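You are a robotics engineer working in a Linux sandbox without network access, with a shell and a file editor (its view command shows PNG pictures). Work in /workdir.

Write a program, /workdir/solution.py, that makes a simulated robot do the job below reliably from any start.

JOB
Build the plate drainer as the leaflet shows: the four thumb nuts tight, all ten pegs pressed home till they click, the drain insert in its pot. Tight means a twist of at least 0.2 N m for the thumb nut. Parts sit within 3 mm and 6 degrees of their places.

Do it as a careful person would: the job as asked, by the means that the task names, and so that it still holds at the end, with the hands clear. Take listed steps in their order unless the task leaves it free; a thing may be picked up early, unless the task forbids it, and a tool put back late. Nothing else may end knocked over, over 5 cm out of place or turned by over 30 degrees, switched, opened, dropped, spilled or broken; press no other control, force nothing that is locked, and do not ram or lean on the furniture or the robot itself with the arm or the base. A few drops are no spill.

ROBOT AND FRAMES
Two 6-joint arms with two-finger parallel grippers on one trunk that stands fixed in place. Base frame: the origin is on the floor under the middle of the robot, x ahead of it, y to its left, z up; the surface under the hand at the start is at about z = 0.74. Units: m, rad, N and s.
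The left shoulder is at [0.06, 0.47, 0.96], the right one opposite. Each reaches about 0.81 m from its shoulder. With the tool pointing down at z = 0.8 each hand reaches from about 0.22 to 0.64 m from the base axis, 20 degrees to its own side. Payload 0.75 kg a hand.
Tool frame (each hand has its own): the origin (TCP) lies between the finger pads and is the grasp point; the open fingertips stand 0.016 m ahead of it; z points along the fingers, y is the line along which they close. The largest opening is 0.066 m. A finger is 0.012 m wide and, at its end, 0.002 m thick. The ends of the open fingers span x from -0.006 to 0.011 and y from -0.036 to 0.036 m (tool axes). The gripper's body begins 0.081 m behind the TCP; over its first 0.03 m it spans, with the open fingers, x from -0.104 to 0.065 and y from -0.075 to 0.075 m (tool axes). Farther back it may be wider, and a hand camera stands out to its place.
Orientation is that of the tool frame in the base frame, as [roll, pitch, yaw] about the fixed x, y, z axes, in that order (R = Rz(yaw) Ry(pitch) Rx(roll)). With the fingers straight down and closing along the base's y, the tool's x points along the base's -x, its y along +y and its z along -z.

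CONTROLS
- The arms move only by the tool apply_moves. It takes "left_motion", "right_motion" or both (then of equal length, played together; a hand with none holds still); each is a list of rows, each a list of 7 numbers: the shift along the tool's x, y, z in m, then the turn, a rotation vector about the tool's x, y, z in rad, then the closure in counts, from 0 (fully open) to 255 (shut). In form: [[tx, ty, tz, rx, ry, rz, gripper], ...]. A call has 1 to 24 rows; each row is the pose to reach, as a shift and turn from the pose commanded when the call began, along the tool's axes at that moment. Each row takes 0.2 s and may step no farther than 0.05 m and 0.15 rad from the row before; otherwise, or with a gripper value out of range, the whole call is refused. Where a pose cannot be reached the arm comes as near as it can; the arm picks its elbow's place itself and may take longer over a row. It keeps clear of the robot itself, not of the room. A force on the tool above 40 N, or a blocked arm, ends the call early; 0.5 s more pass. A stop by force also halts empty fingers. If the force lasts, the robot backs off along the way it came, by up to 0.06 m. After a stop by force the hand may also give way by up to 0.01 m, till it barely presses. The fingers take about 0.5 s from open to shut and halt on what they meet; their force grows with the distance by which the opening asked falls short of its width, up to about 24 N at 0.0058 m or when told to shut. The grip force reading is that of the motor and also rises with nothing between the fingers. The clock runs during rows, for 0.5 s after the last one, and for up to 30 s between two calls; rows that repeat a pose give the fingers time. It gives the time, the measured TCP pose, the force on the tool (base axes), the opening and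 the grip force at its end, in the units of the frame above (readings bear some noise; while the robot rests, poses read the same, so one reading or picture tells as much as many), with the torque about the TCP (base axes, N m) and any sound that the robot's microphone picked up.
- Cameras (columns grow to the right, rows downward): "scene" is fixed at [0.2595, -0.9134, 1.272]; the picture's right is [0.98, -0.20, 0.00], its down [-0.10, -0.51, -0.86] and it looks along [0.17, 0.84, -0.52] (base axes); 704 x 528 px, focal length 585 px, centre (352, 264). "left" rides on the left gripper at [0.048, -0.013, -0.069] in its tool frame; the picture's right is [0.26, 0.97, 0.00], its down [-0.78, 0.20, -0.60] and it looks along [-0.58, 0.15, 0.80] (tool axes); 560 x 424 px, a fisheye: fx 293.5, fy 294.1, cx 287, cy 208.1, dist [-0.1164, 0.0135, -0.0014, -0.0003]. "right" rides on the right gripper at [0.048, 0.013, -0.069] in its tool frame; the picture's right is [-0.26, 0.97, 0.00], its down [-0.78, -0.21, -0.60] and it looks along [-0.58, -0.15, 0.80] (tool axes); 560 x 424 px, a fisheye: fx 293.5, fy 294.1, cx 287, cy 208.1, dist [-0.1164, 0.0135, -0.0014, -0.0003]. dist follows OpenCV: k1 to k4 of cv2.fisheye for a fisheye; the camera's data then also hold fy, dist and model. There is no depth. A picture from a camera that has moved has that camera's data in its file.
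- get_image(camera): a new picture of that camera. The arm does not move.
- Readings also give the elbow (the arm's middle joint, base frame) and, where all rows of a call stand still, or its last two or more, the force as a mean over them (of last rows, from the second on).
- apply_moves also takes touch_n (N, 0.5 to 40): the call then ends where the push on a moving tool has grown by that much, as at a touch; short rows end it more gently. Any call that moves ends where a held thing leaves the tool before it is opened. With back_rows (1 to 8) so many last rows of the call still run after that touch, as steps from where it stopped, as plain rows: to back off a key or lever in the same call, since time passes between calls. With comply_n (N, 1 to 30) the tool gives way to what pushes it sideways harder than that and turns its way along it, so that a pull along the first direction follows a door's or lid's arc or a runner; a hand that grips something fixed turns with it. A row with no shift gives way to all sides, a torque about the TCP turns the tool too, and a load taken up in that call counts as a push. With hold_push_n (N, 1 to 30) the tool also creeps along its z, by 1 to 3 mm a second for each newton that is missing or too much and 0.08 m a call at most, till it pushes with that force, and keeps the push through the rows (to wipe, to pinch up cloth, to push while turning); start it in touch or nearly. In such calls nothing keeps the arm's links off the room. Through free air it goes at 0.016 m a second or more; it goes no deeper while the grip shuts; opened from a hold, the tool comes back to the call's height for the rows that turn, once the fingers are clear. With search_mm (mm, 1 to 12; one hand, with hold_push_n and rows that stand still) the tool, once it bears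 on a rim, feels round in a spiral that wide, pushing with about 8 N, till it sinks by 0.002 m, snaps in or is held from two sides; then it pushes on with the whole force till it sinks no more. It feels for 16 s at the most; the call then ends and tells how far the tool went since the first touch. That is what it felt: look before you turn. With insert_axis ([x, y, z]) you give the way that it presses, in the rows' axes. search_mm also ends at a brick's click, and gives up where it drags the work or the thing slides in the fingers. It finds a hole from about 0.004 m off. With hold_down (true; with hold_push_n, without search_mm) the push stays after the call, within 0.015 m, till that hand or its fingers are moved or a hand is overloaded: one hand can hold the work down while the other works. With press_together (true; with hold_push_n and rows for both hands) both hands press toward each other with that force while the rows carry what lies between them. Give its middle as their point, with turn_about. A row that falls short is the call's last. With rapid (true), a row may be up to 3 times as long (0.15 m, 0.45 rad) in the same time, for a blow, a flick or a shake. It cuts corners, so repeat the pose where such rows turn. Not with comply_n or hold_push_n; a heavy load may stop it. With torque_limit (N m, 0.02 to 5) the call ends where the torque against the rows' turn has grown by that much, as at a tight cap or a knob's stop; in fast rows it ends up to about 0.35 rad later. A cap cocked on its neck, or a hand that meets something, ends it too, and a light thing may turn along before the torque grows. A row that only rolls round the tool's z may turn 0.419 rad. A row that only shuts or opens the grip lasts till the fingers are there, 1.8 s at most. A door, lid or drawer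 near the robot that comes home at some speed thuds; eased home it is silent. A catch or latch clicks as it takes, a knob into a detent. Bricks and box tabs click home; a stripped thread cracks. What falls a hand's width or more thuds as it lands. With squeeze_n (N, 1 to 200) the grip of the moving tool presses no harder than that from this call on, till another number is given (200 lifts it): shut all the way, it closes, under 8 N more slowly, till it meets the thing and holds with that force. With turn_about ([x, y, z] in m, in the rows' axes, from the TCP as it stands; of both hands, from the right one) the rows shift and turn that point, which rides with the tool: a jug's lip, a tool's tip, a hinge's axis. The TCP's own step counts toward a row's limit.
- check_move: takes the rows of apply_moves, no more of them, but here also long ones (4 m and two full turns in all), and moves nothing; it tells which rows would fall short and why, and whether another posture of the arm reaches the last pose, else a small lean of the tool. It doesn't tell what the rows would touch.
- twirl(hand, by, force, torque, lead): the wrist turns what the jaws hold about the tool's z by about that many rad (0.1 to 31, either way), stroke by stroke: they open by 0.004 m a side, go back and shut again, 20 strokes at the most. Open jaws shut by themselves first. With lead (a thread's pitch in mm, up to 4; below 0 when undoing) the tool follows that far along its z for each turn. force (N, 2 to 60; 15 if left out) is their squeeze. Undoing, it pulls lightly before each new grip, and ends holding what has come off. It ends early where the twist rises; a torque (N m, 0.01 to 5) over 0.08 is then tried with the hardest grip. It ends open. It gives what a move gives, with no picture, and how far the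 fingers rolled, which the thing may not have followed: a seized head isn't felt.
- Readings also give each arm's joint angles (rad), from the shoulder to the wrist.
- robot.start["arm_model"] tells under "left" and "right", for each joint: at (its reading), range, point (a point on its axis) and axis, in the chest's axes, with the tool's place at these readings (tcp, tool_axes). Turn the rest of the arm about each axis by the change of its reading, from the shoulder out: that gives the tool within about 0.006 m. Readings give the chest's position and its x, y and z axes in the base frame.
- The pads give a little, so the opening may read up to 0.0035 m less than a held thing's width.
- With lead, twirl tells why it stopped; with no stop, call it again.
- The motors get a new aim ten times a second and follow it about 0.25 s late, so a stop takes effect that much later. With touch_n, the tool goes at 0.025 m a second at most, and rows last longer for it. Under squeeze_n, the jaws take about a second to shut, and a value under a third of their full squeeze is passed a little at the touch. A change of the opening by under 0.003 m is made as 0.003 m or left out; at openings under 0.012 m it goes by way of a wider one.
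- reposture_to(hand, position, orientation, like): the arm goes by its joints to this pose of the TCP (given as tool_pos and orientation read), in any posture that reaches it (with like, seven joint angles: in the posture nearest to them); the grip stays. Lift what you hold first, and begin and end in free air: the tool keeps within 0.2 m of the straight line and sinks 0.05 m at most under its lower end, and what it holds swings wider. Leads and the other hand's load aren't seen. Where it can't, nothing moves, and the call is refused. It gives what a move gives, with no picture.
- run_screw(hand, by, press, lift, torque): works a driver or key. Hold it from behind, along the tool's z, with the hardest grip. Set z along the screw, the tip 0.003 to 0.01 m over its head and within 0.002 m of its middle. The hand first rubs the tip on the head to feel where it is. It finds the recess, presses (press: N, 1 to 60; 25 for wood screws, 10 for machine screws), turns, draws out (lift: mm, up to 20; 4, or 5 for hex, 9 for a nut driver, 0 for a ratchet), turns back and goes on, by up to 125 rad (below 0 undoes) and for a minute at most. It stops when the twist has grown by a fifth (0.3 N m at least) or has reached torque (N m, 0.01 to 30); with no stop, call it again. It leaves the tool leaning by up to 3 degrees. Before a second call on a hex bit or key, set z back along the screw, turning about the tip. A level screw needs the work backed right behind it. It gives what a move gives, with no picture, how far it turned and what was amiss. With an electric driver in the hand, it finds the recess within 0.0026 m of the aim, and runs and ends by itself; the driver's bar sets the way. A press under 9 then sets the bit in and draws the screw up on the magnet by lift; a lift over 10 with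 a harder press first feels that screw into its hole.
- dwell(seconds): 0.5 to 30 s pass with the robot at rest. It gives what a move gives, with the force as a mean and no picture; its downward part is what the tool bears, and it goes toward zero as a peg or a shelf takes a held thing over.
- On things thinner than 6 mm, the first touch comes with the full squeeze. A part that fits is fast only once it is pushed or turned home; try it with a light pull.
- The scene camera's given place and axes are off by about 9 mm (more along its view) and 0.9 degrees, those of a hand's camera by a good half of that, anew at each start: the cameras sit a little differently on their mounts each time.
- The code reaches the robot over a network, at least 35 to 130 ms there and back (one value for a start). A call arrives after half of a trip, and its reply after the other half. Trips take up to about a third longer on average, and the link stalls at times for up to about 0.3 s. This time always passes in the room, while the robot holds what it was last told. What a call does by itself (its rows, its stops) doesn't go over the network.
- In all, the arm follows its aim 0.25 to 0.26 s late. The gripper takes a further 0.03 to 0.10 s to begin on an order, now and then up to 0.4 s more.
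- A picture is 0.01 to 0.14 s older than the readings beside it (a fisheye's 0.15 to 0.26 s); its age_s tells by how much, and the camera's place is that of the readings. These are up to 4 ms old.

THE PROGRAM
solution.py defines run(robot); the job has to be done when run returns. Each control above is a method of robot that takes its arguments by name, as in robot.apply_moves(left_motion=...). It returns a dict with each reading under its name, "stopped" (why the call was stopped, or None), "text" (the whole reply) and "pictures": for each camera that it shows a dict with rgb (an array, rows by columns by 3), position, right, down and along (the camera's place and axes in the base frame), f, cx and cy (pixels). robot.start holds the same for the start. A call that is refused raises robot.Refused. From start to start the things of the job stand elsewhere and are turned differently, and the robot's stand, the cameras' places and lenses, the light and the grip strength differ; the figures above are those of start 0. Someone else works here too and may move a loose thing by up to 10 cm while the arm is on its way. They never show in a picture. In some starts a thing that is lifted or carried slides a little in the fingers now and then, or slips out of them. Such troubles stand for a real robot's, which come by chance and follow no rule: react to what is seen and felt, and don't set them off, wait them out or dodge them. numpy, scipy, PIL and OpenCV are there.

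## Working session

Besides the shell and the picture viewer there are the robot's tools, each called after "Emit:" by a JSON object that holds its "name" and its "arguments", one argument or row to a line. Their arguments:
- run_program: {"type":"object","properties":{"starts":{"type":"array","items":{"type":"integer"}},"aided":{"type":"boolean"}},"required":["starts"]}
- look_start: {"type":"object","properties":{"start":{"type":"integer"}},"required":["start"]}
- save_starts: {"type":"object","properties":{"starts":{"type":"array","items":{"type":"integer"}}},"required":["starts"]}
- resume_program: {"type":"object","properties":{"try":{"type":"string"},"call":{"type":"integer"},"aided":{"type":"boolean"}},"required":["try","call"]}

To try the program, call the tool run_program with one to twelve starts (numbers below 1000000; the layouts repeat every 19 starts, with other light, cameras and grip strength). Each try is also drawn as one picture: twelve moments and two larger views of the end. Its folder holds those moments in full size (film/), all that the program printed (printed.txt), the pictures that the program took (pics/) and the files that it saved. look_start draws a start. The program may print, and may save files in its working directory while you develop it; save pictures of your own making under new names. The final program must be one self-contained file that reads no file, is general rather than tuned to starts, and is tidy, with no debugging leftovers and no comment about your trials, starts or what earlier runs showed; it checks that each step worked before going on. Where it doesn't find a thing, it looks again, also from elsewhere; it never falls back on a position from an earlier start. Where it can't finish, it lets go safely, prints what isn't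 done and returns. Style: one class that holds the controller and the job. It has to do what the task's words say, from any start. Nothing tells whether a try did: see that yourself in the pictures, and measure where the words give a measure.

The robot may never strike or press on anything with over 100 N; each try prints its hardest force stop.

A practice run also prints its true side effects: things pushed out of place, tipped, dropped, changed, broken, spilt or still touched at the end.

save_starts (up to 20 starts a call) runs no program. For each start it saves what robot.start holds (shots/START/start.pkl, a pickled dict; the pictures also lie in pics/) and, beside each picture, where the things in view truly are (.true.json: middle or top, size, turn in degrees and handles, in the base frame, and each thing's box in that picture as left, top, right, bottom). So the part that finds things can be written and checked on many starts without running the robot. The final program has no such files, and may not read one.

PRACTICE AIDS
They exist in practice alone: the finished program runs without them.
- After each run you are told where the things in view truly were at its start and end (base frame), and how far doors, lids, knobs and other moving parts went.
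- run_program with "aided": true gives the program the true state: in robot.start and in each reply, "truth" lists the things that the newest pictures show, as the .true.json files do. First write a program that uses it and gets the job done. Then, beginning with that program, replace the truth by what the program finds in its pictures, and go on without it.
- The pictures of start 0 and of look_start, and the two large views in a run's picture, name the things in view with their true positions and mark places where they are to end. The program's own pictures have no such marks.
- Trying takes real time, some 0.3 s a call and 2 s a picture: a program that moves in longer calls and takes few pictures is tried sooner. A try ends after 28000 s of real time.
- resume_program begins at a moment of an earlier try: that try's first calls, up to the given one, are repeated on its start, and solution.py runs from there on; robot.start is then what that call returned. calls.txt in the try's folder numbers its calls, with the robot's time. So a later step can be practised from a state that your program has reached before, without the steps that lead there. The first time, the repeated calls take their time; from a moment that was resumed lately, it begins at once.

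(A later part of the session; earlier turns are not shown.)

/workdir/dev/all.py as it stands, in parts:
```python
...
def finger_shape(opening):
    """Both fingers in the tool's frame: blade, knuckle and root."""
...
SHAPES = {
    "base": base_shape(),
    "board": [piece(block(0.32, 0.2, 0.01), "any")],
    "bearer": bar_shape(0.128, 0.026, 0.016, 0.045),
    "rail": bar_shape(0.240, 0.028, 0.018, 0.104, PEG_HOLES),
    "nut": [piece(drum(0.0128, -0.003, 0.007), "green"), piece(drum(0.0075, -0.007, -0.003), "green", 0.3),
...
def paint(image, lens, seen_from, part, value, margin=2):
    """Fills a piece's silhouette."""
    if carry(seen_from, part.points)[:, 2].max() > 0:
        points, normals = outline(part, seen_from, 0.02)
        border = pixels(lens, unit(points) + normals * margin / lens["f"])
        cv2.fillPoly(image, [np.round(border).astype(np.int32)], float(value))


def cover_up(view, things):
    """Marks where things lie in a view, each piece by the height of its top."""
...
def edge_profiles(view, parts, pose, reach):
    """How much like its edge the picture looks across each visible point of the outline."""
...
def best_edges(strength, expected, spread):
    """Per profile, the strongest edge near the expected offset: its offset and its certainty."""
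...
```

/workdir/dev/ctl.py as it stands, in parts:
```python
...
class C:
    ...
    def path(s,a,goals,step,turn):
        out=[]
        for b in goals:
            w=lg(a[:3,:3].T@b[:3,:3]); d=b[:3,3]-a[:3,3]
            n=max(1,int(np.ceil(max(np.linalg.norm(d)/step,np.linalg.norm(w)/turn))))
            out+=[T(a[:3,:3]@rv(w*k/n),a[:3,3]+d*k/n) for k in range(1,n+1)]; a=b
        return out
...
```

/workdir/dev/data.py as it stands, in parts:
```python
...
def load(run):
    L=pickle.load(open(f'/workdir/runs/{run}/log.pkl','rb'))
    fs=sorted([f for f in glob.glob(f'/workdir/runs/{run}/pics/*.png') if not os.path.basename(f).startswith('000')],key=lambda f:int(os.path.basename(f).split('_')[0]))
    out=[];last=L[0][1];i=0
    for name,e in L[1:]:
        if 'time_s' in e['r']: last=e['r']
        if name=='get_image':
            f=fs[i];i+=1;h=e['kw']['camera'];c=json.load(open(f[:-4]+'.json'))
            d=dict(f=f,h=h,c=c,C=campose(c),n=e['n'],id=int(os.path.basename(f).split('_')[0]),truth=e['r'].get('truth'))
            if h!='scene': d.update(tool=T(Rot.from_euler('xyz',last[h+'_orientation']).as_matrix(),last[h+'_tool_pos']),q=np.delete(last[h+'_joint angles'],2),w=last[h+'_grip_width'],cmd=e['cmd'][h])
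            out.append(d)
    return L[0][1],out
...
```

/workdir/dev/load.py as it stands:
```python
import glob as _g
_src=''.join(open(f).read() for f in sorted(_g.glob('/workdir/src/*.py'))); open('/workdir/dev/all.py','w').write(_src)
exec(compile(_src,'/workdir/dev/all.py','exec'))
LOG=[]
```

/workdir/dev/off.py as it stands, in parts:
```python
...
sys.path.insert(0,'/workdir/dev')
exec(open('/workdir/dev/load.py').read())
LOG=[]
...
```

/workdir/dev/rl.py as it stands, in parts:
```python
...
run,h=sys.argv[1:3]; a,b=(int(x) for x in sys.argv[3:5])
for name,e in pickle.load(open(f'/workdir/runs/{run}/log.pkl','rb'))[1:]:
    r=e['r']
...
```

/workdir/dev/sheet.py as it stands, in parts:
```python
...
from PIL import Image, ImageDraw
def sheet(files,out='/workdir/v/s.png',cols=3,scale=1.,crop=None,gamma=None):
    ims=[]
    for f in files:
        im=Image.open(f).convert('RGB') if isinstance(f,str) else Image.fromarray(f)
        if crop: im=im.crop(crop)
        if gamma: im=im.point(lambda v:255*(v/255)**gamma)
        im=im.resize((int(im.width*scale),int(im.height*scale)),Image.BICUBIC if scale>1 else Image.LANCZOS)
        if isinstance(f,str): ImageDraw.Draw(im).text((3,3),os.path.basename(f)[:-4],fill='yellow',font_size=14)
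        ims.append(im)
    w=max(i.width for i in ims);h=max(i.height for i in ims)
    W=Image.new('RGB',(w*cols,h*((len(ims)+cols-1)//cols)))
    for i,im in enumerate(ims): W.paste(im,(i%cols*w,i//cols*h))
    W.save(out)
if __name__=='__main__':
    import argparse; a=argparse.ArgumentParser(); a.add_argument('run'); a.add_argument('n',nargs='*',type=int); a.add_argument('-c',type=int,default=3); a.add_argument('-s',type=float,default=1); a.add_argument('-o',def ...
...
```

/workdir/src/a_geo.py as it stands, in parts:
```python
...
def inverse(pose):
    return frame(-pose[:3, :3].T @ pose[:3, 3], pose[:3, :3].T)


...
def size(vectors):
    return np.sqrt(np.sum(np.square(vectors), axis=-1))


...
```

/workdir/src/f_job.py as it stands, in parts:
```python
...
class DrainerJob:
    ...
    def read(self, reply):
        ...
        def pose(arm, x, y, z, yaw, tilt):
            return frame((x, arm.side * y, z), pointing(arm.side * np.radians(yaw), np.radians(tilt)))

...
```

```bash
cd /workdir && cut -c1-190 runs/020_start19/log.txt | sed -n '40,230p'
```

```text
      - sight_held right = True [1 fits s0.71 n174 d(-0.2,0.3,-1.1) r(-2.7,-14.5,1.0)]
      #51 65.7 app R4 (535.1,-347.9,769.3) s0.491 q5=-1.25 F[-1, 1, 1] Tz0.06 w24.8
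      > let_go right 0.042
        #52 66.5 app R1 (535.3,-348.0,769.2) s0.491 q5=-1.25 F[-3, -1, 0] Tz0.01 w41.9
        #53 68.1 app R5 (535.6,-347.7,813.0) s0.495 q5=-1.25 F[-1, 0, -5] Tz0.02 w41.9
      < let_go None
      look #54
      - sight_loose bearer@(534.6,-351.9,759.3) l0 = True [1 fits s0.83 n168 d(1.3,-0.3,-1.8) r(-1.9,-7.4,2.4)]
    < put_down None
  < restage None
  > drag (380.0,-16.0,740.0)l0
    #55 72.3 app L17 (446.0,54.2,813.6) s0.553 q5=0.99 F[2, -2, 3] Tz-0.02 w49.9
    #56 77.0 app R20 (457.6,-206.1,816.5) s0.480 q5=1.55 F[11, 6, -2] Tz0.01 w49.9
    #57 79.2 app R8 (422.0,-168.9,814.5) s0.473 q5=2.43 F[8, 8, -2] Tz-0.01 w49.9
    look #58
    - sight_base  = (521.1,-37.3,741.0)l0 [1 fits s0.83 n271 d(0.2,1.5,1.0) r(-0.4,-2.1,-0.6)]
    #59 80.3 app L2 (446.3,57.3,785.9) s0.549 q5=1.00 F[2, -2, 3] Tz0.00 w20.0
    #60 81.3 app L2 (445.1,56.4,783.4) s0.550 q5=1.00 F[-9, 9, 2] Tz0.02 w20.0
    #61 82.3 app L2 (447.4,53.7,787.7) s0.551 q5=0.99 F[-1, 1, 0] Tz0.01 w20.0
    #62 83.7 app L4 (446.0,55.6,763.6) s0.550 q5=0.99 F[-1, 1, 6] Tz0.02 w19.8
    look #63
    - sight_base  = (520.6,-38.0,740.3)l0 [1 fits s0.88 n263 d(-0.5,-0.7,0.3) r(-1.3,0.6,2.2)]
    #64 84.8 app R2 (422.0,-169.5,784.3) s0.473 q5=2.42 F[-6, -4, 3] Tz-0.00 w20.0
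    #65 85.8 app R2 (424.5,-167.8,784.4) s0.473 q5=2.42 F[1, 0, -1] Tz0.02 w20.0
    #66 87.2 app R4 (423.1,-167.9,765.9) s0.473 q5=2.43 F[-1, -1, 3] Tz-0.00 w20.0
    #67 88.5 app L1 (446.7,56.0,763.5) s0.550 q5=0.99 F[3, 0, 0] Tz0.03 w2.8
    #68 89.3 app R1 (422.4,-167.6,765.3) s0.473 q5=2.43 F[-5, -2, -2] Tz-0.00 w2.8
    #69 92.7 app L13 (298.1,70.6,762.6) s0.442 q5=0.69 F[7, -8, -5] Tz-0.02 w2.8 R13 (297.8,-155.5,766.1) s0.396 q5=2.54 F[6, 8, -6] Tz-0.03 w2.8
    #70 94.0 app L1 (297.8,70.2,762.5) s0.442 q5=0.69 F[4, -5, 0] Tz-0.05 w19.8
    #71 95.3 app R1 (297.7,-155.3,766.3) s0.396 q5=2.54 F[-2, 0, -2] Tz0.01 w19.8
    #72 96.9 app L5 (298.3,70.7,830.9) s0.448 q5=0.67 F[-1, 1, -6] Tz0.01 w19.8 R5 (298.6,-154.7,835.1) s0.403 q5=2.55 F[0, 0, -6] Tz-0.03 w19.8
    > find_base 
      look #73
      - sight_base  = (382.5,-14.0,740.2)l0 [1 fits s0.79 n227 d(2.5,2.0,0.2) r(2.1,-1.5,2.7)]
    < find_base None
  < drag None
< bring_base None
CHECKPOINT 73 t 97 wall 195
> install right bearer
  > pick bearer@(535.9,-352.2,757.6) l0 right a0.00 r0.0 o44 c0.1
    > travel right (535.9,-348.2,811.5)l0
      #74 101.0 app L16 (291.2,420.1,1023.7) s0.356 q5=-0.19 F[8, -2, 2] Tz0.01 w19.8
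      #75 105.6 app R20 (494.1,-283.4,872.7) s0.482 q5=-0.34 F[-4, -1, -4] Tz0.00 w65.8
      #76 107.8 app R8 (537.7,-349.9,811.3) s0.492 q5=-1.25 F[2, 1, 3] Tz-0.01 w65.8
    < travel True
    look #77
    - sight_loose bearer@(535.9,-352.2,757.6) l0 = True [1 fits s0.83 n169 d(0.1,0.2,-0.6) r(3.1,1.4,0.9)]
    #78 108.9 app R2 (537.0,-348.9,798.4) s0.492 q5=-1.25 F[1, 0, 4] Tz-0.02 w43.7
    #79 110.3 app R4 (535.8,-347.0,769.9) s0.489 q5=-1.25 F[3, 1, 2] Tz0.06 w43.7
    #80 111.6 app R1 (534.8,-347.0,769.3) s0.488 q5=-1.25 F[-2, 0, 0] Tz-0.03 w25.1
    #81 113.2 app R5 (533.8,-347.0,793.1) s0.488 q5=-1.25 F[0, 0, -6] Tz0.00 w25.1
    - holding right = True 
  < pick True
  > fit_in right right bearer
    > travel right (387.6,-80.5,816.4)l0
      #82 117.2 app R17 (386.7,-78.9,814.8) s0.512 q5=0.92 F[2, 2, 2] Tz-0.03 w25.1
    < travel True
    - holding right = True 
    look #83
    - sight_held right = True [1 fits s0.83 n172 d(-0.8,0.4,-0.4) r(-4.3,-5.6,-0.4)]
      - sight_base  = (381.1,-16.0,740.6)l0 [1 fits s0.85 n196 d(-1.4,-2.0,0.6) r(-1.6,0.4,-1.5)]
    - aim right bearer = (381.2,-82.5,754.7)l0 [1 fits s0.85 n196 d(-1.4,-2.0,0.6) r(-1.6,0.4,-1.5)]
    > enter right right bearer (385.4,-82.8,766.6)l0
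      #84 118.9 app R5 (384.8,-83.3,803.6) s0.508 q5=0.92 F[0, 2, 3] Tz-0.01 w25.1
    < enter True
    > sink right (385.4,-82.8,766.6)l0
      #85 121.3 app R9 (384.7,-82.9,766.3) s0.506 q5=0.92 F[0, 0, 3] Tz-0.02 w25.1
    < sink True
    > let_go right 0.038
      #86 122.7 app R1 (384.9,-82.8,766.8) s0.507 q5=0.93 F[-5, -7, 0] Tz0.00 w38.0
      #87 124.5 app R6 (385.0,-82.5,810.3) s0.510 q5=0.93 F[-1, -2, -6] Tz-0.01 w38.0
    < let_go None
    #88 125.3 rep R0 (384.5,-82.9,810.6) s0.510 q5=0.93 F[-4, -4, -2] Tz-0.02 w38.0
    > confirm right bearer@(381.2,-82.5,754.7) l0 right bearer
      look #89
        - sight_base  = (380.9,-16.0,740.7)l0 [1 fits s0.78 n242 d(-0.1,0.0,0.7) r(-1.6,0.8,0.5)]
      - aim right bearer = (381.1,-82.5,754.8)l0 [1 fits s0.78 n242 d(-0.1,0.0,0.7) r(-1.6,0.8,0.5)]
    < confirm True
  < fit_in True
< install None
CHECKPOINT 89 t 125 wall 239
> install left bearer
  > pick bearer@(551.2,217.1,758.2) l0 left a-0.26 r0.0 o44 c3.4
    > travel left (551.7,217.1,815.8)l14
      #90 129.2 app R16 (288.4,-419.2,1020.9) s0.348 q5=0.28 F[7, 3, 3] Tz0.03 w38.0
      #91 132.7 app L14 (548.8,219.5,812.7) s0.508 q5=-0.52 F[0, 1, 2] Tz-0.02 w66.0
    < travel True
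    look #92
    - sight_loose bearer@(551.2,217.1,758.2) l0 = True [1 fits s0.81 n144 d(0.2,0.1,0.8) r(-5.5,4.3,0.9)]
    #93 133.8 app L2 (551.4,218.4,803.3) s0.511 q5=-0.52 F[-8, 4, 2] Tz-0.02 w43.9
    #94 135.2 app L4 (550.9,217.6,771.9) s0.509 q5=-0.53 F[-3, 2, 2] Tz-0.04 w43.9
    #95 136.4 app L1 (551.4,217.3,772.1) s0.509 q5=-0.53 F[-2, 0, 0] Tz0.04 w24.8
    #96 138.1 app L5 (551.0,216.6,794.8) s0.512 q5=-0.52 F[0, 0, -5] Tz0.04 w24.8
    - holding left = True 
  < pick True
  > fit_in left left bearer
    > set_aside left
      > put_down left (560.0,464.0,748.0)l0 (560.0,464.0,748.0)l0
        > travel left (559.9,464.0,786.1)l14
          #97 141.0 app L11 (561.5,464.4,786.1) s0.451 q5=0.08 F[2, -1, 3] Tz0.07 w24.8
        < travel True
        - holding left = True 
        look #98
        - sight_held left = True [1 fits s0.72 n150 d(-0.5,0.2,-0.3) r(-4.2,-7.9,-0.4)]
        #99 142.7 app L5 (560.5,464.1,761.7) s0.450 q5=0.08 F[1, 0, 6] Tz0.04 w24.8
        > let_go left 0.042
          #100 144.0 app L1 (560.8,464.1,761.2) s0.450 q5=0.08 F[-3, 1, -1] Tz-0.07 w41.9
          #101 145.8 app L6 (557.0,464.0,803.1) s0.448 q5=0.08 F[-1, 0, -5] Tz-0.01 w41.9
        < let_go None
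        look #102
        - sight_loose bearer@(561.0,464.2,748.0) l0 = True [1 fits s0.80 n147 d(-0.2,-0.0,1.1) r(-6.0,2.9,-0.1)]
      < put_down None
    < set_aside None
  < fit_in None
  > pick bearer@(560.8,464.2,749.1) l0 left a0.00 r0.0 o44 c3.0
    > travel left (564.9,464.1,806.1)l0
      #103 147.8 app L6 (564.9,463.9,804.5) s0.509 q5=0.07 F[-10, 0, 1] Tz0.01 w66.0
    < travel True
    look #104
    - sight_loose bearer@(560.8,464.2,749.1) l0 = True [1 fits s0.78 n161 d(-0.1,-0.3,0.3) r(-4.4,3.2,0.4)]
    #105 148.9 app L2 (565.1,463.5,792.9) s0.509 q5=0.07 F[0, 0, 3] Tz0.03 w43.9
    #106 150.3 app L4 (564.7,463.6,764.9) s0.506 q5=0.07 F[3, 0, 2] Tz0.05 w43.9
    #107 151.6 app L1 (563.8,463.4,764.9) s0.507 q5=0.08 F[-2, 1, -1] Tz0.01 w24.8
    #108 153.2 app L5 (562.7,463.2,787.2) s0.507 q5=0.08 F[-1, 0, -5] Tz0.03 w24.8
    - holding left = True 
  < pick True
  > fit_in left left bearer
    > travel left (383.7,125.5,819.6)l0
      #109 156.7 app L14 (384.5,123.7,819.1) s0.480 q5=-0.78 F[1, -1, 2] Tz0.06 w24.8
    < travel True
    - holding left = True 
    look #110
    - sight_held left = True [1 fits s0.73 n160 d(-0.4,0.3,-0.9) r(-0.4,0.0,-9.1)]
      - sight_base  = (381.5,-15.9,740.0)l0 [1 fits s0.71 n26 d(0.5,0.1,0.0) r(-0.0,-0.1,0.8)]
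    - aim left bearer = (381.1,125.6,754.0)l0 [1 fits s0.71 n26 d(0.5,0.1,0.0) r(-0.0,-0.1,0.8)]
    > enter left left bearer (383.7,125.3,768.7)l0
      #111 158.4 app L5 (384.9,124.7,811.6) s0.477 q5=-0.77 F[1, -2, 14] Tz0.06 w25.1
      > feel_round left 0.001 0.003
        #112 161.6 app L13 (386.4,123.3,811.6) s0.477 q5=-0.77 F[-4, 4, 10] Tz0.05 w25.1
      < feel_round None
      #113 162.5 app L2 (386.4,123.3,811.6) s0.477 q5=-0.77 F[-4, 4, 12] Tz-0.01 w25.1
      > feel_round left 0.003 0.006
        #114 165.7 app L13 (388.0,122.7,811.2) s0.477 q5=-0.77 F[4, -3, 10] Tz-0.04 w25.1
      < feel_round None
      #115 166.8 app L2 (387.9,122.8,811.1) s0.477 q5=-0.77 F[4, -4, 13] Tz-0.04 w25.1
    < enter False
    #116 168.0 app L3 (385.2,126.1,813.8) s0.479 q5=-0.77 F[-3, 4, -1] Tz-0.05 w25.1
    - holding left = True 
    look #117
    - sight_held left = True [1 fits s0.74 n163 d(0.0,0.1,-0.5) r(1.6,15.7,4.2)]
      - sight_base  = (382.0,-16.5,740.1)l0 [1 fits s0.84 n21 d(0.5,-0.5,0.1) r(-0.1,-0.1,0.1)]
    - aim left bearer = (381.6,125.0,754.1)l0 [1 fits s0.84 n21 d(0.5,-0.5,0.1) r(-0.1,-0.1,0.1)]
    > enter left left bearer (384.0,124.7,768.3)l0
      #118 169.5 app L4 (385.8,124.0,811.0) s0.476 q5=-0.79 F[-1, 1, 16] Tz0.03 w25.1
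      > feel_round left 0.001 0.003
        #119 172.7 app L13 (387.2,122.1,811.0) s0.476 q5=-0.79 F[-2, 3, 7] Tz0.02 w25.1
      < feel_round None
      #120 173.7 app L2 (387.2,122.1,811.0) s0.476 q5=-0.79 F[-2, 3, 10] Tz0.02 w25.1
      > feel_round left 0.003 0.006
        #121 176.9 app L13 (385.9,120.8,810.6) s0.476 q5=-0.79 F[-2, 2, 6] Tz-0.04 w25.1
      < feel_round None
      #122 177.9 app L2 (385.9,120.9,810.5) s0.477 q5=-0.80 F[-1, 0, 11] Tz0.01 w25.1
    < enter False
    #123 179.1 app L3 (382.8,126.2,817.2) s0.475 q5=-0.79 F[7, -7, -4] Tz0.00 w25.1
    - holding left = True 
    look #124
    - sight_held left = True [1 fits s0.71 n162 d(0.1,0.1,-0.7) r(0.7,11.3,-1.5)]
      - sight_base  = (381.7,-16.0,739.9)l0 [1 fits s0.74 n25 d(-0.3,0.5,-0.1) r(0.1,0.1,-0.3)]
    - aim left bearer = (381.4,125.5,753.9)l0 [1 fits s0.74 n25 d(-0.3,0.5,-0.1) r(0.1,0.1,-0.3)]
    > enter left left bearer (383.8,125.1,767.4)l1
      #125 180.8 app L5 (381.8,125.3,810.1) s0.472 q5=-0.80 F[-3, 4, 11] Tz0.01 w25.1
      > feel_round left 0.001 0.003
        #126 184.0 app L13 (382.9,126.5,802.0) s0.472 q5=-0.80 F[-4, 5, 1] Tz-0.03 w25.1
      < feel_round None
      #127 185.0 app L2 (383.1,126.6,801.3) s0.472 q5=-0.80 F[-4, 6, 2] Tz0.03 w25.1
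    < enter True
    > sink left (383.8,125.1,767.4)l1
      #128 187.4 app L9 (384.7,126.2,767.8) s0.470 q5=-0.80 F[2, 0, 5] Tz-0.00 w25.1
    < sink True
    > let_go left 0.038
      #129 188.2 app L1 (384.3,126.1,766.8) s0.469 q5=-0.80 F[1, 0, -2] Tz0.02 w38.0
      #130 189.8 app L5 (383.5,126.0,812.2) s0.473 q5=-0.80 F[-2, 1, -5] Tz0.03 w38.0
    < let_go None
    #131 190.6 rep L0 (383.6,125.7,812.5) s0.473 q5=-0.80 F[2, -2, 0] Tz0.03 w38.0
    > confirm left bearer@(381.4,125.5,753.9) l0 left bearer
      look #132
        - sight_base  = (381.6,-15.2,740.5)l0 [1 fits s0.82 n120 d(-0.2,0.8,0.5) r(-1.2,-0.3,-0.7)]
      - aim left bearer = (381.3,126.4,754.3)l0 [1 fits s0.82 n120 d(-0.2,0.8,0.5) r(-1.2,-0.3,-0.7)]
    < confirm True
  < fit_in True
< install None
```

```bash
cd /workdir && cat > dev/ov.py <<'EOF'
"""./py dev/ov.py RUN n n n ... : overlays of the fits made in these looks -> v/s.png"""
import sys,glob,os,pickle
sys.path.insert(0,'/workdir/dev')
exec(open('/workdir/dev/load.py').read())
from sheet import sheet
np.set_printoptions(precision=2,suppress=True,linewidth=200)
_c={}
def rundata(run):
    if run not in _c:
        run=os.path.basename(glob.glob(f'/workdir/runs/{run}*')[0]) if not os.path.isdir(f'/workdir/runs/{run}') else run
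        D=pickle.load(open(f'/workdir/runs/{run}/looks.pkl','rb'))
        fs=sorted([f for f in glob.glob(f'/workdir/runs/{run}/pics/*.png') if not os.path.basename(f).startswith('000')],key=lambda f:int(os.path.basename(f).split('_')[0]))
        for L,f in zip(D['looks'][::-1],fs[::-1]): L['file']=f
        D['by']={L['n']:L for L in D['looks']}; _c[run]=D
    return _c[run]
def view_of(L):
    rgb=cv2.GaussianBlur(cv2.imread(L['file'])[...,::-1].astype(np.float32),(0,0),.7); lens=L['lens']
    rows,columns=np.indices(rgb.shape[:2]); inside=np.hypot(columns-lens['cx'],rows-lens['cy'])<.945*lens['f']
    blank=np.where(np.pad(inside[2:-2,2:-2],2),-9,9).astype(np.float32); v=Record(lens=lens,rgb=rgb,blank=blank,width=L['width'],given=L['given'],reading=L['reading'])
    if 'camera' in L:
        v.camera=L['camera']; v.hand=blank.copy()
        for p in finger_shape(v.width): paint(v.hand,lens,inverse(L['mount']),p,9,3)
        v.cover=v.hand; v.things=[Record(kind=k,pose=p,seat=s,held=h) for k,p,s,h in L['things']]
    return v
def canvas(v,z=2,g=.7): return cv2.resize((255*(v.rgb/255)**g).astype(np.uint8),None,fx=z,fy=z,interpolation=cv2.INTER_CUBIC)
def drawfit(v,parts,pose,im,z=2):
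    for s,sl,w,idx,pl in edge_profiles(v,parts,pose,4):
        o,c=best_edges(s,np.zeros(len(s)),1.5); m=c*np.exp(-.5*(o/1.2)**2)
        for u,k in zip(pl[:,4],m):
            x,y=np.round((u+.5)*z-.5).astype(int); im[max(y,0):y+2,max(x,0):x+2]=(0,255,0) if k>.5 else (255,255,0) if k>.2 else (255,0,0)
    return im
def overlay(L,z=2):
    v=view_of(L); im=canvas(v,z); best={}
    for f in L['fits']:
        if f['kind'] and (f['kind'] not in best or f['score']>best[f['kind']]['score'] or True) :
            key=(f['kind'],f['camera'] is L.get('mount') or np.allclose(f['camera'],L.get('mount',0)))
            if key not in best or f['score']>best[key]['score']: best[key]=f
    for (kind,own),f in best.items():
        w=Record(**vars(v)); w.camera=f['camera']
        if not own: cover_up(w,[t for t in v.things if t.kind!='board' and not (t.kind==kind and size(t.pose[:3,3]-f['guess'][:3,3])<.012)])
        drawfit(w,SHAPES[kind],f['pose'],im,z)
    cv2.putText(im,'#%d '%L['n']+' '.join('%s %.2f'%(k[0],f['score']) for k,f in best.items()),(4,14*z),0,.45*z,(255,255,0),z//2+1)
    return im
if __name__=='__main__':
    import argparse; a=argparse.ArgumentParser(); a.add_argument('items',nargs='*'); a.add_argument('-c',type=int,default=2); a.add_argument('-s',type=float,default=.7); a.add_argument('-z',type=int,default=2); a.add_argument('--crop',type=lambda s:tuple(map(int,s.split(','))))
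    a=a.parse_args(); ims=[]
    for it in a.items:
        if it.isdigit() and '_' not in it: 
            im=overlay(D['by'][int(it)],a.z)
            if a.crop: x0,y0,x1,y1=[c*a.z for c in a.crop]; im=im[y0:y1,x0:x1]
            ims.append(im)
        else: D=rundata(it)
    sheet(ims,'/workdir/v/s.png',a.c,a.s)
EOF
./py dev/ov.py 020_start19 83 110 117 132; grep -v '^ *#' runs/020_start21/log.txt | grep -v -e '^ *<' -e 'holding' -e 'let_go' -e travel -e '^ *look' | cut -c1-170 | sed -n '20,150p'
```

```text
      - sight_loose nut@(557.2,-324.2,757.3) l0 = True [1 fits s0.73 n86 d(-0.3,-0.2,0.5) r(0.9,-0.5,-1.9)]
  > drag (380.0,-16.0,740.0)l0
    - sight_base  = (530.9,-50.4,741.1)l0 [1 fits s0.81 n316 d(0.9,0.9,1.1) r(-2.1,-3.0,-0.7)]
    - sight_base  = (529.6,-51.4,740.0)l0 [1 fits s0.82 n367 d(-1.3,-1.0,-0.0) r(1.2,0.4,-0.1)]
    > find_base 
      - sight_base  = (397.5,-4.5,740.8)l0 [2 fits s0.84 n265 d(17.5,11.5,0.8) r(-1.0,-1.9,112.5)]
  > drag (380.0,-16.0,740.0)l0
    - sight_base  = (398.0,-4.9,740.3)l0 [1 fits s0.84 n320 d(0.5,-0.5,0.3) r(-1.5,-2.7,0.4)]
    - sight_base  = (397.4,-6.3,739.9)l0 [1 fits s0.80 n357 d(-0.7,-1.4,-0.1) r(0.0,0.9,-0.1)]
    > find_base 
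      - sight_base  = (384.7,-13.1,740.5)l0 [1 fits s0.88 n243 d(4.7,2.9,0.5) r(-0.5,-0.8,36.3)]
CHECKPOINT 116 t 158 wall 292
> install right bearer
  > restage bearer@(417.4,428.4,748.4) l0
    > pick bearer@(417.4,428.4,748.4) l0 left a0.00 r0.0 o44 c0.0
      - sight_loose bearer@(417.4,428.4,748.4) l0 = True [1 fits s0.76 n162 d(-0.6,0.0,-0.1) r(-3.2,5.3,0.4)]
    > put_down left (360.0,20.0,754.0)l0 (360.0,20.0,754.0)l0
      - sight_held left = True [1 fits s0.82 n178 d(-2.4,-0.1,-1.1) r(-2.9,-5.7,-5.9)]
      - sight_loose bearer@(362.3,19.4,754.0) l0 = True [1 fits s0.95 n162 d(-0.8,0.7,0.1) r(-1.7,1.1,-1.8)]
  > pick bearer@(361.5,20.1,754.1) l0 right a-0.26 r0.0 o44 c0.4
    - sight_loose bearer@(361.5,20.1,754.1) l0 = True [1 fits s0.97 n92 d(-0.0,-0.7,-0.5) r(-0.4,-4.4,0.7)]
    > find_again bearer@(361.4,19.4,753.6) l0
      > search bearer [0.3614 0.0194 0.7536]
  > pick bearer@(361.9,20.8,753.1) l0 right a0.26 r0.0 o44 c1.0
    - sight_loose bearer@(361.9,20.8,753.1) l0 = True [1 fits s0.96 n153 d(-0.4,-1.4,-1.2) r(-0.3,1.6,-0.5)]
    > find_again bearer@(361.4,19.4,751.9) l0
      > search bearer [0.3614 0.0194 0.7519]
  > pick bearer@(362.3,20.3,752.5) l0 right a0.26 r0.0 o44 c1.0
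    - sight_loose bearer@(362.3,20.3,752.5) l0 = True [1 fits s0.97 n153 d(-0.9,-0.8,-0.3) r(-0.7,1.0,3.4)]
    > find_again bearer@(361.4,19.6,752.2) l0
      > search bearer [0.3614 0.0196 0.7522]
  > pick bearer@(362.1,20.8,753.0) l0 right a0.26 r0.0 o44 c1.0
    - sight_loose bearer@(362.1,20.8,753.0) l0 = True [1 fits s0.96 n158 d(-0.3,-0.9,0.2) r(-1.5,1.2,2.2)]
    > find_again bearer@(361.8,19.8,753.2) l0
      > search bearer [0.3618 0.0198 0.7532]
  > pick bearer@(361.9,20.8,753.1) l0 right a0.26 r0.0 o44 c1.0
    - sight_loose bearer@(361.9,20.8,753.1) l0 = True [1 fits s0.96 n166 d(-0.1,-1.0,-0.5) r(-1.2,0.9,1.6)]
    > find_again bearer@(361.8,19.8,752.5) l0
      > search bearer [0.3618 0.0198 0.7525]
  > pick bearer@(361.6,21.3,751.8) l0 right a0.26 r0.0 o44 c1.0
    - sight_loose bearer@(361.6,21.3,751.8) l0 = True [1 fits s0.96 n175 d(0.1,-1.5,1.1) r(-2.0,-1.0,2.6)]
  > fit_in right right bearer
    - sight_held right = True [9 fits s0.44 n158 d(0.6,-1.1,-2.9) r(11.0,-121.0,9.0)]
      - sight_base  = (384.5,-14.7,739.6)l0 [1 fits s0.88 n252 d(-0.3,-1.6,-0.4) r(-0.9,-0.5,2.2)]
    - aim right bearer = (387.0,-81.1,753.7)l0 [1 fits s0.88 n252 d(-0.3,-1.6,-0.4) r(-0.9,-0.5,2.2)]
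    - sight_held right = True [7 fits s0.63 n151 d(6.3,-0.8,-1.1) r(8.9,129.4,-1.3)]
      - sight_base  = (384.4,-15.0,739.7)l0 [1 fits s0.89 n216 d(-0.1,-0.3,-0.3) r(0.0,-0.2,1.0)]
    - aim right bearer = (387.0,-81.4,753.7)l0 [1 fits s0.89 n216 d(-0.1,-0.3,-0.3) r(0.0,-0.2,1.0)]
    - sight_held right = True [1 fits s0.63 n151 d(-0.2,-0.1,0.3) r(2.1,6.0,1.1)]
      - sight_base  = (384.1,-14.9,739.5)l0 [1 fits s0.87 n241 d(-0.3,0.0,-0.5) r(-1.3,0.8,-2.3)]
    - aim right bearer = (386.6,-81.4,753.6)l0 [1 fits s0.87 n241 d(-0.3,0.0,-0.5) r(-1.3,0.8,-2.3)]
    > enter right right bearer (383.9,-82.7,781.2)l14
      > feel_round right 0.001 0.003
      > feel_round right 0.003 0.006
    - sight_held right = True [1 fits s0.66 n151 d(-0.0,-0.0,-0.0) r(2.3,5.2,1.3)]
      - sight_base  = (384.6,-14.5,739.8)l0 [1 fits s0.89 n258 d(0.5,0.4,-0.2) r(0.5,-0.5,1.4)]
    - aim right bearer = (387.2,-80.9,753.8)l0 [1 fits s0.89 n258 d(0.5,0.4,-0.2) r(0.5,-0.5,1.4)]
    - sight_held right = True [1 fits s0.63 n151 d(-0.2,-0.0,0.1) r(2.1,1.6,0.7)]
      - sight_base  = (384.4,-14.6,739.7)l0 [1 fits s0.88 n240 d(-0.2,-0.1,-0.3) r(-1.2,-0.2,0.3)]
    - aim right bearer = (386.9,-81.0,753.8)l0 [1 fits s0.88 n240 d(-0.2,-0.1,-0.3) r(-1.2,-0.2,0.3)]
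    > enter right right bearer (384.6,-82.2,781.6)l13
      > feel_round right 0.001 0.003
      > feel_round right 0.003 0.006
    - sight_held right = True [1 fits s0.66 n151 d(0.1,-0.0,0.0) r(1.4,6.2,1.5)]
      - sight_base  = (384.4,-14.5,740.0)l0 [1 fits s0.87 n258 d(0.1,0.1,-0.0) r(0.2,-0.3,-0.7)]
    - aim right bearer = (387.0,-80.9,754.0)l0 [1 fits s0.87 n258 d(0.1,0.1,-0.0) r(0.2,-0.3,-0.7)]
    - sight_held right = True [1 fits s0.62 n152 d(-0.0,-0.2,-1.0) r(1.0,-24.0,4.4)]
      - sight_base  = (384.7,-14.7,739.7)l0 [1 fits s0.87 n240 d(0.2,-0.2,-0.3) r(-0.5,0.1,-0.4)]
    - aim right bearer = (387.2,-81.1,753.7)l0 [1 fits s0.87 n240 d(0.2,-0.2,-0.3) r(-0.5,0.1,-0.4)]
    > enter right right bearer (384.5,-82.5,780.5)l14
      > feel_round right 0.001 0.003
      > feel_round right 0.003 0.006
    - sight_held right = True [1 fits s0.63 n151 d(0.2,0.1,-0.2) r(-0.5,1.2,-1.2)]
      - sight_base  = (384.2,-14.5,740.1)l0 [1 fits s0.88 n252 d(-0.4,0.2,0.1) r(-0.4,-0.3,0.4)]
    - aim right bearer = (386.8,-81.0,754.1)l0 [1 fits s0.88 n252 d(-0.4,0.2,0.1) r(-0.4,-0.3,0.4)]
    > set_aside right
      > put_down right (360.0,24.0,754.0)l0 (360.0,24.0,754.0)l0
        - sight_held right = True [3 fits s0.61 n151 d(-1.2,0.3,-0.5) r(-12.8,67.4,18.6)]
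        - sight_loose bearer@(360.2,25.4,754.0) l0 = True [1 fits s0.96 n129 d(3.8,0.0,-0.3) r(0.8,-3.3,-20.3)]
  > pick bearer@(364.0,25.4,753.7) l0 right a-0.26 r0.0 o44 c0.5
    - sight_loose bearer@(364.0,25.4,753.7) l0 = True [1 fits s0.88 n128 d(-0.5,0.1,-0.7) r(-1.2,-2.8,-0.9)]
  > fit_in right right bearer
    - sight_held right = True [9 fits s0.59 n142 d(-2.7,-0.4,-2.8) r(2.3,49.7,5.9)]
      - sight_base  = (384.5,-14.0,739.7)l0 [1 fits s0.88 n168 d(0.3,0.5,-0.3) r(-0.7,-0.5,1.8)]
    - aim right bearer = (387.2,-80.5,753.7)l0 [1 fits s0.88 n168 d(0.3,0.5,-0.3) r(-0.7,-0.5,1.8)]
    > enter right right bearer (391.1,-80.0,771.3)l17
      > feel_round right 0.001 0.003
      > feel_round right 0.003 0.006
    - sight_held right = True [1 fits s0.75 n144 d(-1.7,0.1,-1.5) r(-4.9,14.1,-8.3)]
      - sight_base  = (383.9,-15.3,739.6)l0 [1 fits s0.89 n183 d(-0.7,-1.2,-0.4) r(-1.2,-0.7,1.4)]
    - aim right bearer = (386.6,-81.7,753.6)l0 [1 fits s0.89 n183 d(-0.7,-1.2,-0.4) r(-1.2,-0.7,1.4)]
    - sight_held right = True [1 fits s0.73 n144 d(-0.0,-0.0,-0.0) r(1.2,-0.5,0.1)]
      - sight_base  = (384.5,-14.4,739.8)l0 [1 fits s0.90 n165 d(0.6,0.9,-0.2) r(-0.7,-0.5,-1.8)]
    - aim right bearer = (387.1,-80.8,753.9)l0 [1 fits s0.90 n165 d(0.6,0.9,-0.2) r(-0.7,-0.5,-1.8)]
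    > enter right right bearer (389.7,-80.5,769.5)l17
    > sink right (389.7,-80.5,769.5)l17
      > feel_round right 0.001 0.003
      > feel_round right 0.001 0.003
    > confirm right bearer@(387.1,-80.8,753.9) l0 right bearer
        - sight_base  = (380.6,-8.5,738.5)l0 [1 fits s0.60 n260 d(-3.9,5.8,-1.5) r(1.2,-0.3,20.9)]
      - aim right bearer = (384.6,-74.9,752.4)l0 [1 fits s0.60 n260 d(-3.9,5.8,-1.5) r(1.2,-0.3,20.9)]
CHECKPOINT 302 t 490 wall 740
> install left bearer
  > pick bearer@(640.0,237.9,757.3) l8 left a0.52 r0.0 o44 c4.8
    - sight_loose bearer@(640.0,237.9,757.3) l8 = True [1 fits s0.75 n198 d(-2.4,-1.6,0.1) r(-12.6,-13.1,-20.0)]
  > fit_in left left bearer
    - sight_held left = True [1 fits s0.76 n197 d(0.3,-0.1,-2.5) r(-0.5,6.6,-7.0)]
      - sight_base  = (365.8,-50.2,740.3)l0 [2 fits s0.74 n66 d(-14.8,-41.7,0.3) r(0.8,0.1,5.7)]
    - aim left bearer = (356.5,91.0,754.4)l0 [2 fits s0.74 n66 d(-14.8,-41.7,0.3) r(0.8,0.1,5.7)]
    - sight_held left = True [1 fits s0.82 n196 d(0.7,-0.0,0.0) r(-2.1,-3.4,-0.3)]
      - sight_base  = (351.6,-91.2,740.3)l0 [2 fits s0.75 n70 d(-14.2,-41.0,0.3) r(0.9,-0.0,-1.9)]
    - aim left bearer = (342.5,50.0,754.4)l0 [2 fits s0.75 n70 d(-14.2,-41.0,0.3) r(0.9,-0.0,-1.9)]
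    - sight_held left = True [1 fits s0.86 n194 d(-0.1,-0.0,-0.1) r(1.6,0.5,1.4)]
      - sight_base  = (337.0,-130.9,740.3)l0 [2 fits s0.75 n66 d(-14.6,-39.7,0.3) r(1.2,0.2,-4.4)]
    - aim left bearer = (328.6,10.3,754.5)l0 [2 fits s0.75 n66 d(-14.6,-39.7,0.3) r(1.2,0.2,-4.4)]
    - sight_held left = True [1 fits s0.85 n194 d(0.0,-0.0,-0.0) r(1.4,-0.2,1.0)]
      - sight_base  = (397.0,-165.4,740.8)l0 [2 fits s0.79 n108 d(59.9,-34.4,0.8) r(1.8,-1.0,-13.6)]
    - aim left bearer = (390.4,-24.0,755.1)l0 [2 fits s0.79 n108 d(59.9,-34.4,0.8) r(1.8,-1.0,-13.6)]
    - sight_held left = True [1 fits s0.84 n197 d(-0.0,0.0,-0.0) r(1.9,-0.2,1.2)]
      - sight_base  = (397.6,-164.6,739.8)l0 [1 fits s0.77 n69 d(0.7,0.7,-0.2) r(-0.4,0.1,0.8)]
    - aim left bearer = (391.0,-23.3,753.7)l0 [1 fits s0.77 n69 d(0.7,0.7,-0.2) r(-0.4,0.1,0.8)]
    - sight_held left = True [1 fits s0.85 n195 d(0.0,-0.0,-0.0) r(0.9,0.2,0.5)]
      - sight_base  = (397.1,-164.1,740.0)l0 [1 fits s0.66 n71 d(-0.5,0.6,0.0) r(0.0,-0.0,-4.3)]
    - aim left bearer = (391.0,-22.7,754.0)l0 [1 fits s0.66 n71 d(-0.5,0.6,0.0) r(0.0,-0.0,-4.3)]
    - sight_held left = True [1 fits s0.86 n194 d(0.0,-0.0,0.0) r(-0.1,-0.3,0.3)]
      - sight_base  = (396.5,-162.1,740.1)l0 [1 fits s0.64 n79 d(-0.6,2.0,0.1) r(-0.0,-0.0,0.7)]
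    - aim left bearer = (390.3,-20.7,754.1)l0 [1 fits s0.64 n79 d(-0.6,2.0,0.1) r(-0.0,-0.0,0.7)]
    - sight_held left = True [1 fits s0.85 n195 d(0.0,-0.0,-0.0) r(-0.4,0.7,-0.5)]
      - sight_base  = (396.6,-161.6,740.1)l0 [1 fits s0.63 n73 d(0.1,0.5,0.1) r(0.2,-0.1,0.3)]
    - aim left bearer = (390.4,-20.2,754.1)l0 [1 fits s0.63 n73 d(0.1,0.5,0.1) r(0.2,-0.1,0.3)]
    > set_aside left
```

View /workdir/v/s.png

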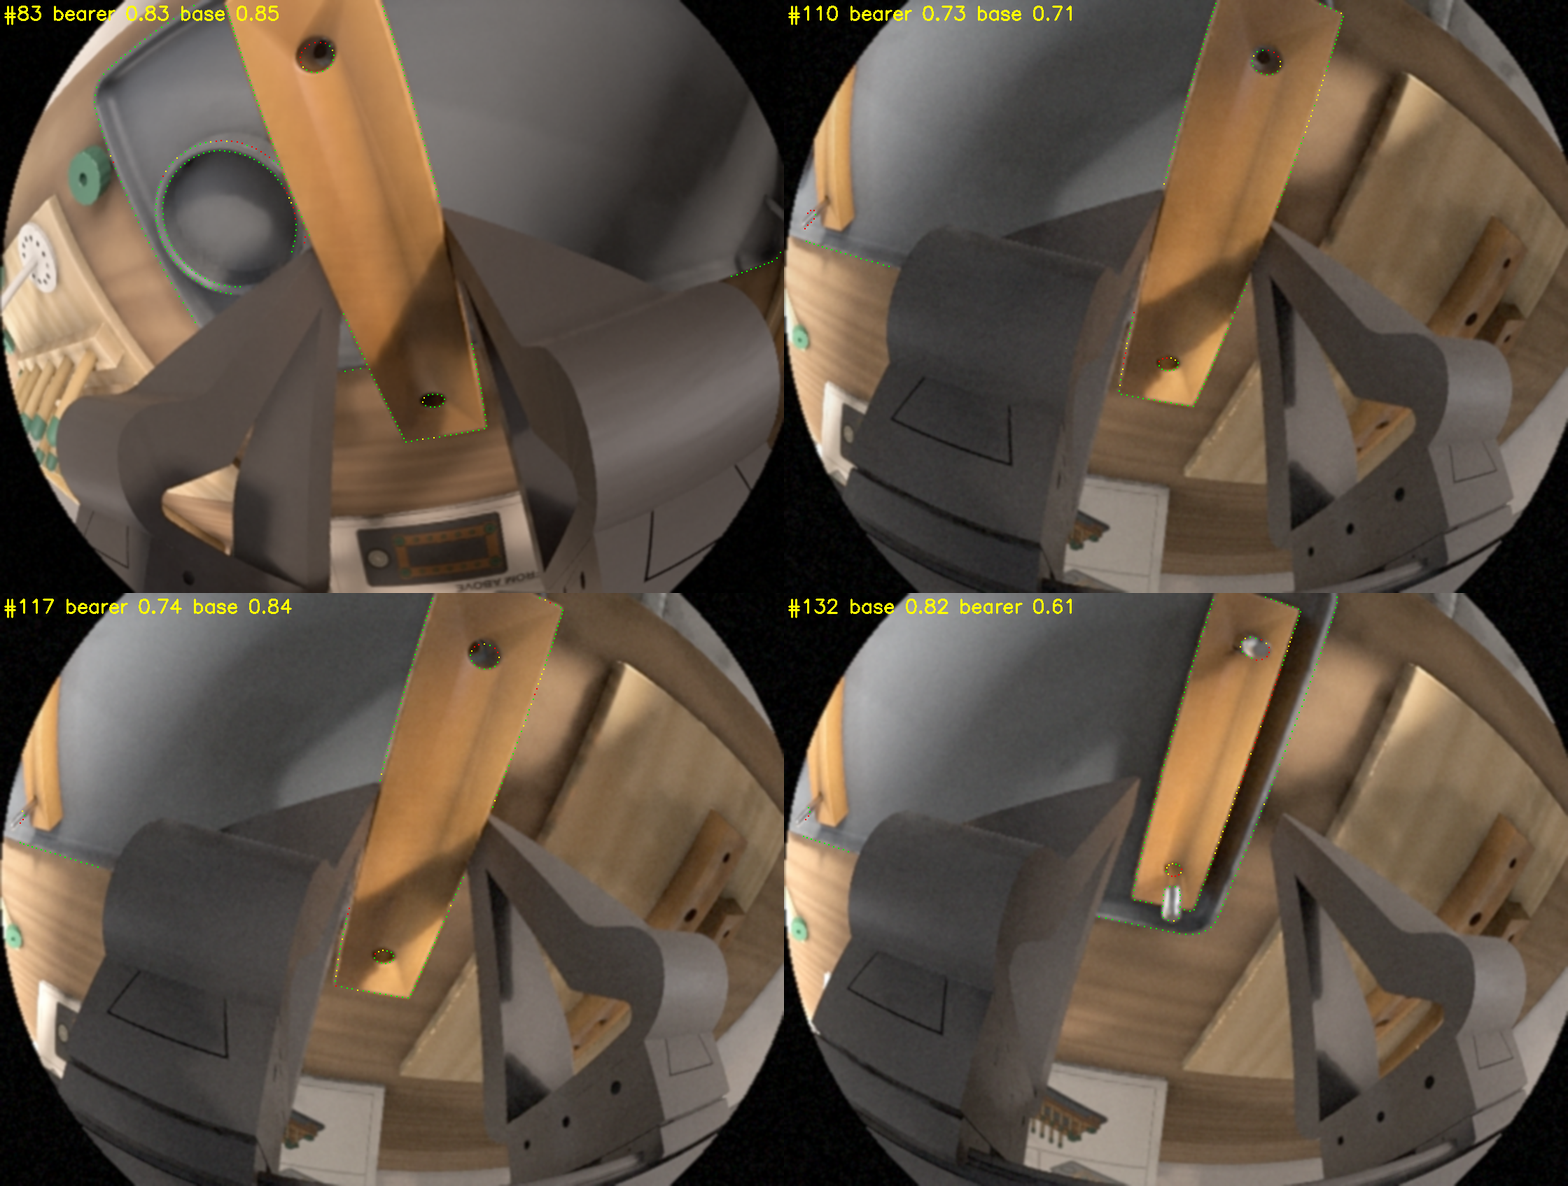

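```bash
cd /workdir && awk '/CHECKPOINT 116/{f=1} f' runs/020_start21/log.txt | grep -v -e '^ *<' -e holding | cut -c1-250 | sed -n '14,48p'; grep -n -e STOP -e SHORT -e HEARD runs/020_start2*/log.txt runs/020_start19/log.txt | cut -c1-260 | head -30
```

```text
      #124 172.0 app L1 (426.7,420.3,763.4) s0.366 q5=-0.36 F[-4, 1, 0] Tz0.04 w24.7
      #125 173.5 app L5 (434.0,416.3,793.3) s0.372 q5=-0.34 F[-2, 0, -6] Tz0.05 w24.7
    > put_down left (360.0,20.0,754.0)l0 (360.0,20.0,754.0)l0
      > travel left (361.0,27.4,793.8)l0
        #126 177.1 app L15 (361.8,23.7,801.0) s0.538 q5=-2.44 F[-6, 10, 2] Tz-0.00 w24.7
      look #127
      - sight_held left = True [1 fits s0.82 n178 d(-2.4,-0.1,-1.1) r(-2.9,-5.7,-5.9)]
      #128 178.9 app L6 (362.7,24.6,773.1) s0.537 q5=-2.42 F[2, -3, 2] Tz0.03 w24.7
      > let_go left 0.042
        #129 180.2 app L1 (362.2,25.4,772.9) s0.536 q5=-2.42 F[1, 0, -4] Tz-0.05 w41.8
        #130 182.0 app L6 (364.2,22.7,829.0) s0.539 q5=-2.42 F[-1, 1, -4] Tz-0.05 w41.8
      look #131
      - sight_loose bearer@(362.3,19.4,754.0) l0 = True [1 fits s0.95 n162 d(-0.8,0.7,0.1) r(-1.7,1.1,-1.8)]
  > pick bearer@(361.5,20.1,754.1) l0 right a-0.26 r0.0 o44 c0.4
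    > travel right (361.7,21.4,808.8)l14
      #132 185.9 app L16 (290.2,422.3,1022.4) s0.350 q5=-0.20 F[7, -2, 2] Tz-0.03 w41.8
      #133 190.3 app R19 (366.4,31.3,854.3) s0.532 q5=-0.56 F[-3, -5, 2] Tz0.00 w66.1
    look #134
    - sight_loose bearer@(361.5,20.1,754.1) l0 = True [1 fits s0.97 n92 d(-0.0,-0.7,-0.5) r(-0.4,-4.4,0.7)]
    #135 191.5 app R3 (369.1,31.7,842.8) s0.531 q5=-0.55 F[3, 4, 2] Tz0.04 w44.1
    #136 192.7 app R3 (367.9,31.5,840.6) s0.530 q5=-0.56 F[2, 4, 3] Tz0.01 w44.1
    #137 193.8 app R3 (367.8,32.0,839.3) s0.531 q5=-0.54 F[-6, -12, 1] Tz0.02 w44.1
    #138 196.0 app R8 (369.5,31.8,805.5) s0.530 q5=-0.58 F[-2, -3, 4] Tz-0.05 w44.1
    #139 197.0 app R2 (373.4,39.8,839.7) s0.530 q5=-0.59 F[3, 4, -4] Tz-0.04 w0.0
    > let_go right 0.044
      #140 197.8 app R1 (377.6,45.7,874.6) s0.530 q5=-0.60 F[2, 4, -3] Tz-0.03 w44.1
      #141 199.6 app R6 (380.1,38.3,971.7) s0.533 q5=-0.59 F[-1, -1, -6] Tz0.02 w44.1
    > find_again bearer@(361.4,19.4,753.6) l0
      > search bearer [0.3614 0.0194 0.7536]
        > travel left (361.4,19.4,900.0)l11
          #142 203.6 app R17 (288.7,-428.4,1027.1) s0.343 q5=0.09 F[7, 1, 3] Tz-0.02 w44.1
          #143 208.2 app L20 (370.6,40.5,927.1) s0.517 q5=1.40 F[-6, 9, -1] Tz-0.03 w65.7
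          #144 209.3 app L3 (360.5,18.6,906.0) s0.521 q5=1.50 F[1, -1, 2] Tz0.01 w65.7
        look #145
        > travel left (361.4,19.4,900.0)l11
runs/020_start21/log.txt:149:    #110 151.9 app L1 (303.5,76.3,761.2) s0.465 q5=0.42 F[0, -3, 7] Tz-0.08 w2.7 STOP stopped in row 1 (right hand): the force on the tool passed its limit at 40 N (the readings are from after the stop) (hand on the other arm); the
runs/020_start21/log.txt:612:    #322 523.3 app L11 (351.3,7.4,811.8) s0.602 q5=-0.97 F[-11, 13, 1] Tz0.01 w24.7 SHORT nt 2 at its end (1 is at the shoulder); short by 0.003 m and 0.0 rad) right_tool_pos: [0.2813, -0.4216, 1.0111] right_orientation: [-3.122, -
runs/020_start21/log.txt:618:    #324 524.3 app L10 (350.6,9.9,805.0) s0.602 q5=-0.98 F[-11, 14, 2] Tz-0.01 w24.7 SHORT nt 2 at its end (1 is at the shoulder); short by 0.007 m and 0.0 rad) right_tool_pos: [0.2812, -0.4216, 1.0111] right_orientation: [-3.122, 
runs/020_start21/log.txt:624:    #326 525.8 app L10 (354.3,13.4,805.2) s0.602 q5=-1.00 F[-6, 7, 0] Tz-0.09 w24.7 SHORT nt 2 at its end (1 is at the shoulder); short by 0.003 m and 0.0 rad) right_tool_pos: [0.2812, -0.4217, 1.0112] right_orientation: [-3.122, -
runs/020_start21/log.txt:630:    #328 526.9 app L10 (354.1,14.5,808.3) s0.602 q5=-1.00 F[8, -10, -2] Tz-0.02 w24.7 SHORT nt 2 at its end (1 is at the shoulder); short by 0.009 m and 0.017 rad) right_tool_pos: [0.2812, -0.4217, 1.0112] right_orientation: [-3.12
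runs/020_start22/log.txt:259:      #149 209.5 app L9 (385.0,162.3,816.5) s0.449 q5=-0.76 F[0, 1, 3] Tz0.02 w0.0 STOP stopped in row 9 (left hand): the held thing left the tool; the commanded pose is now the measured one
```

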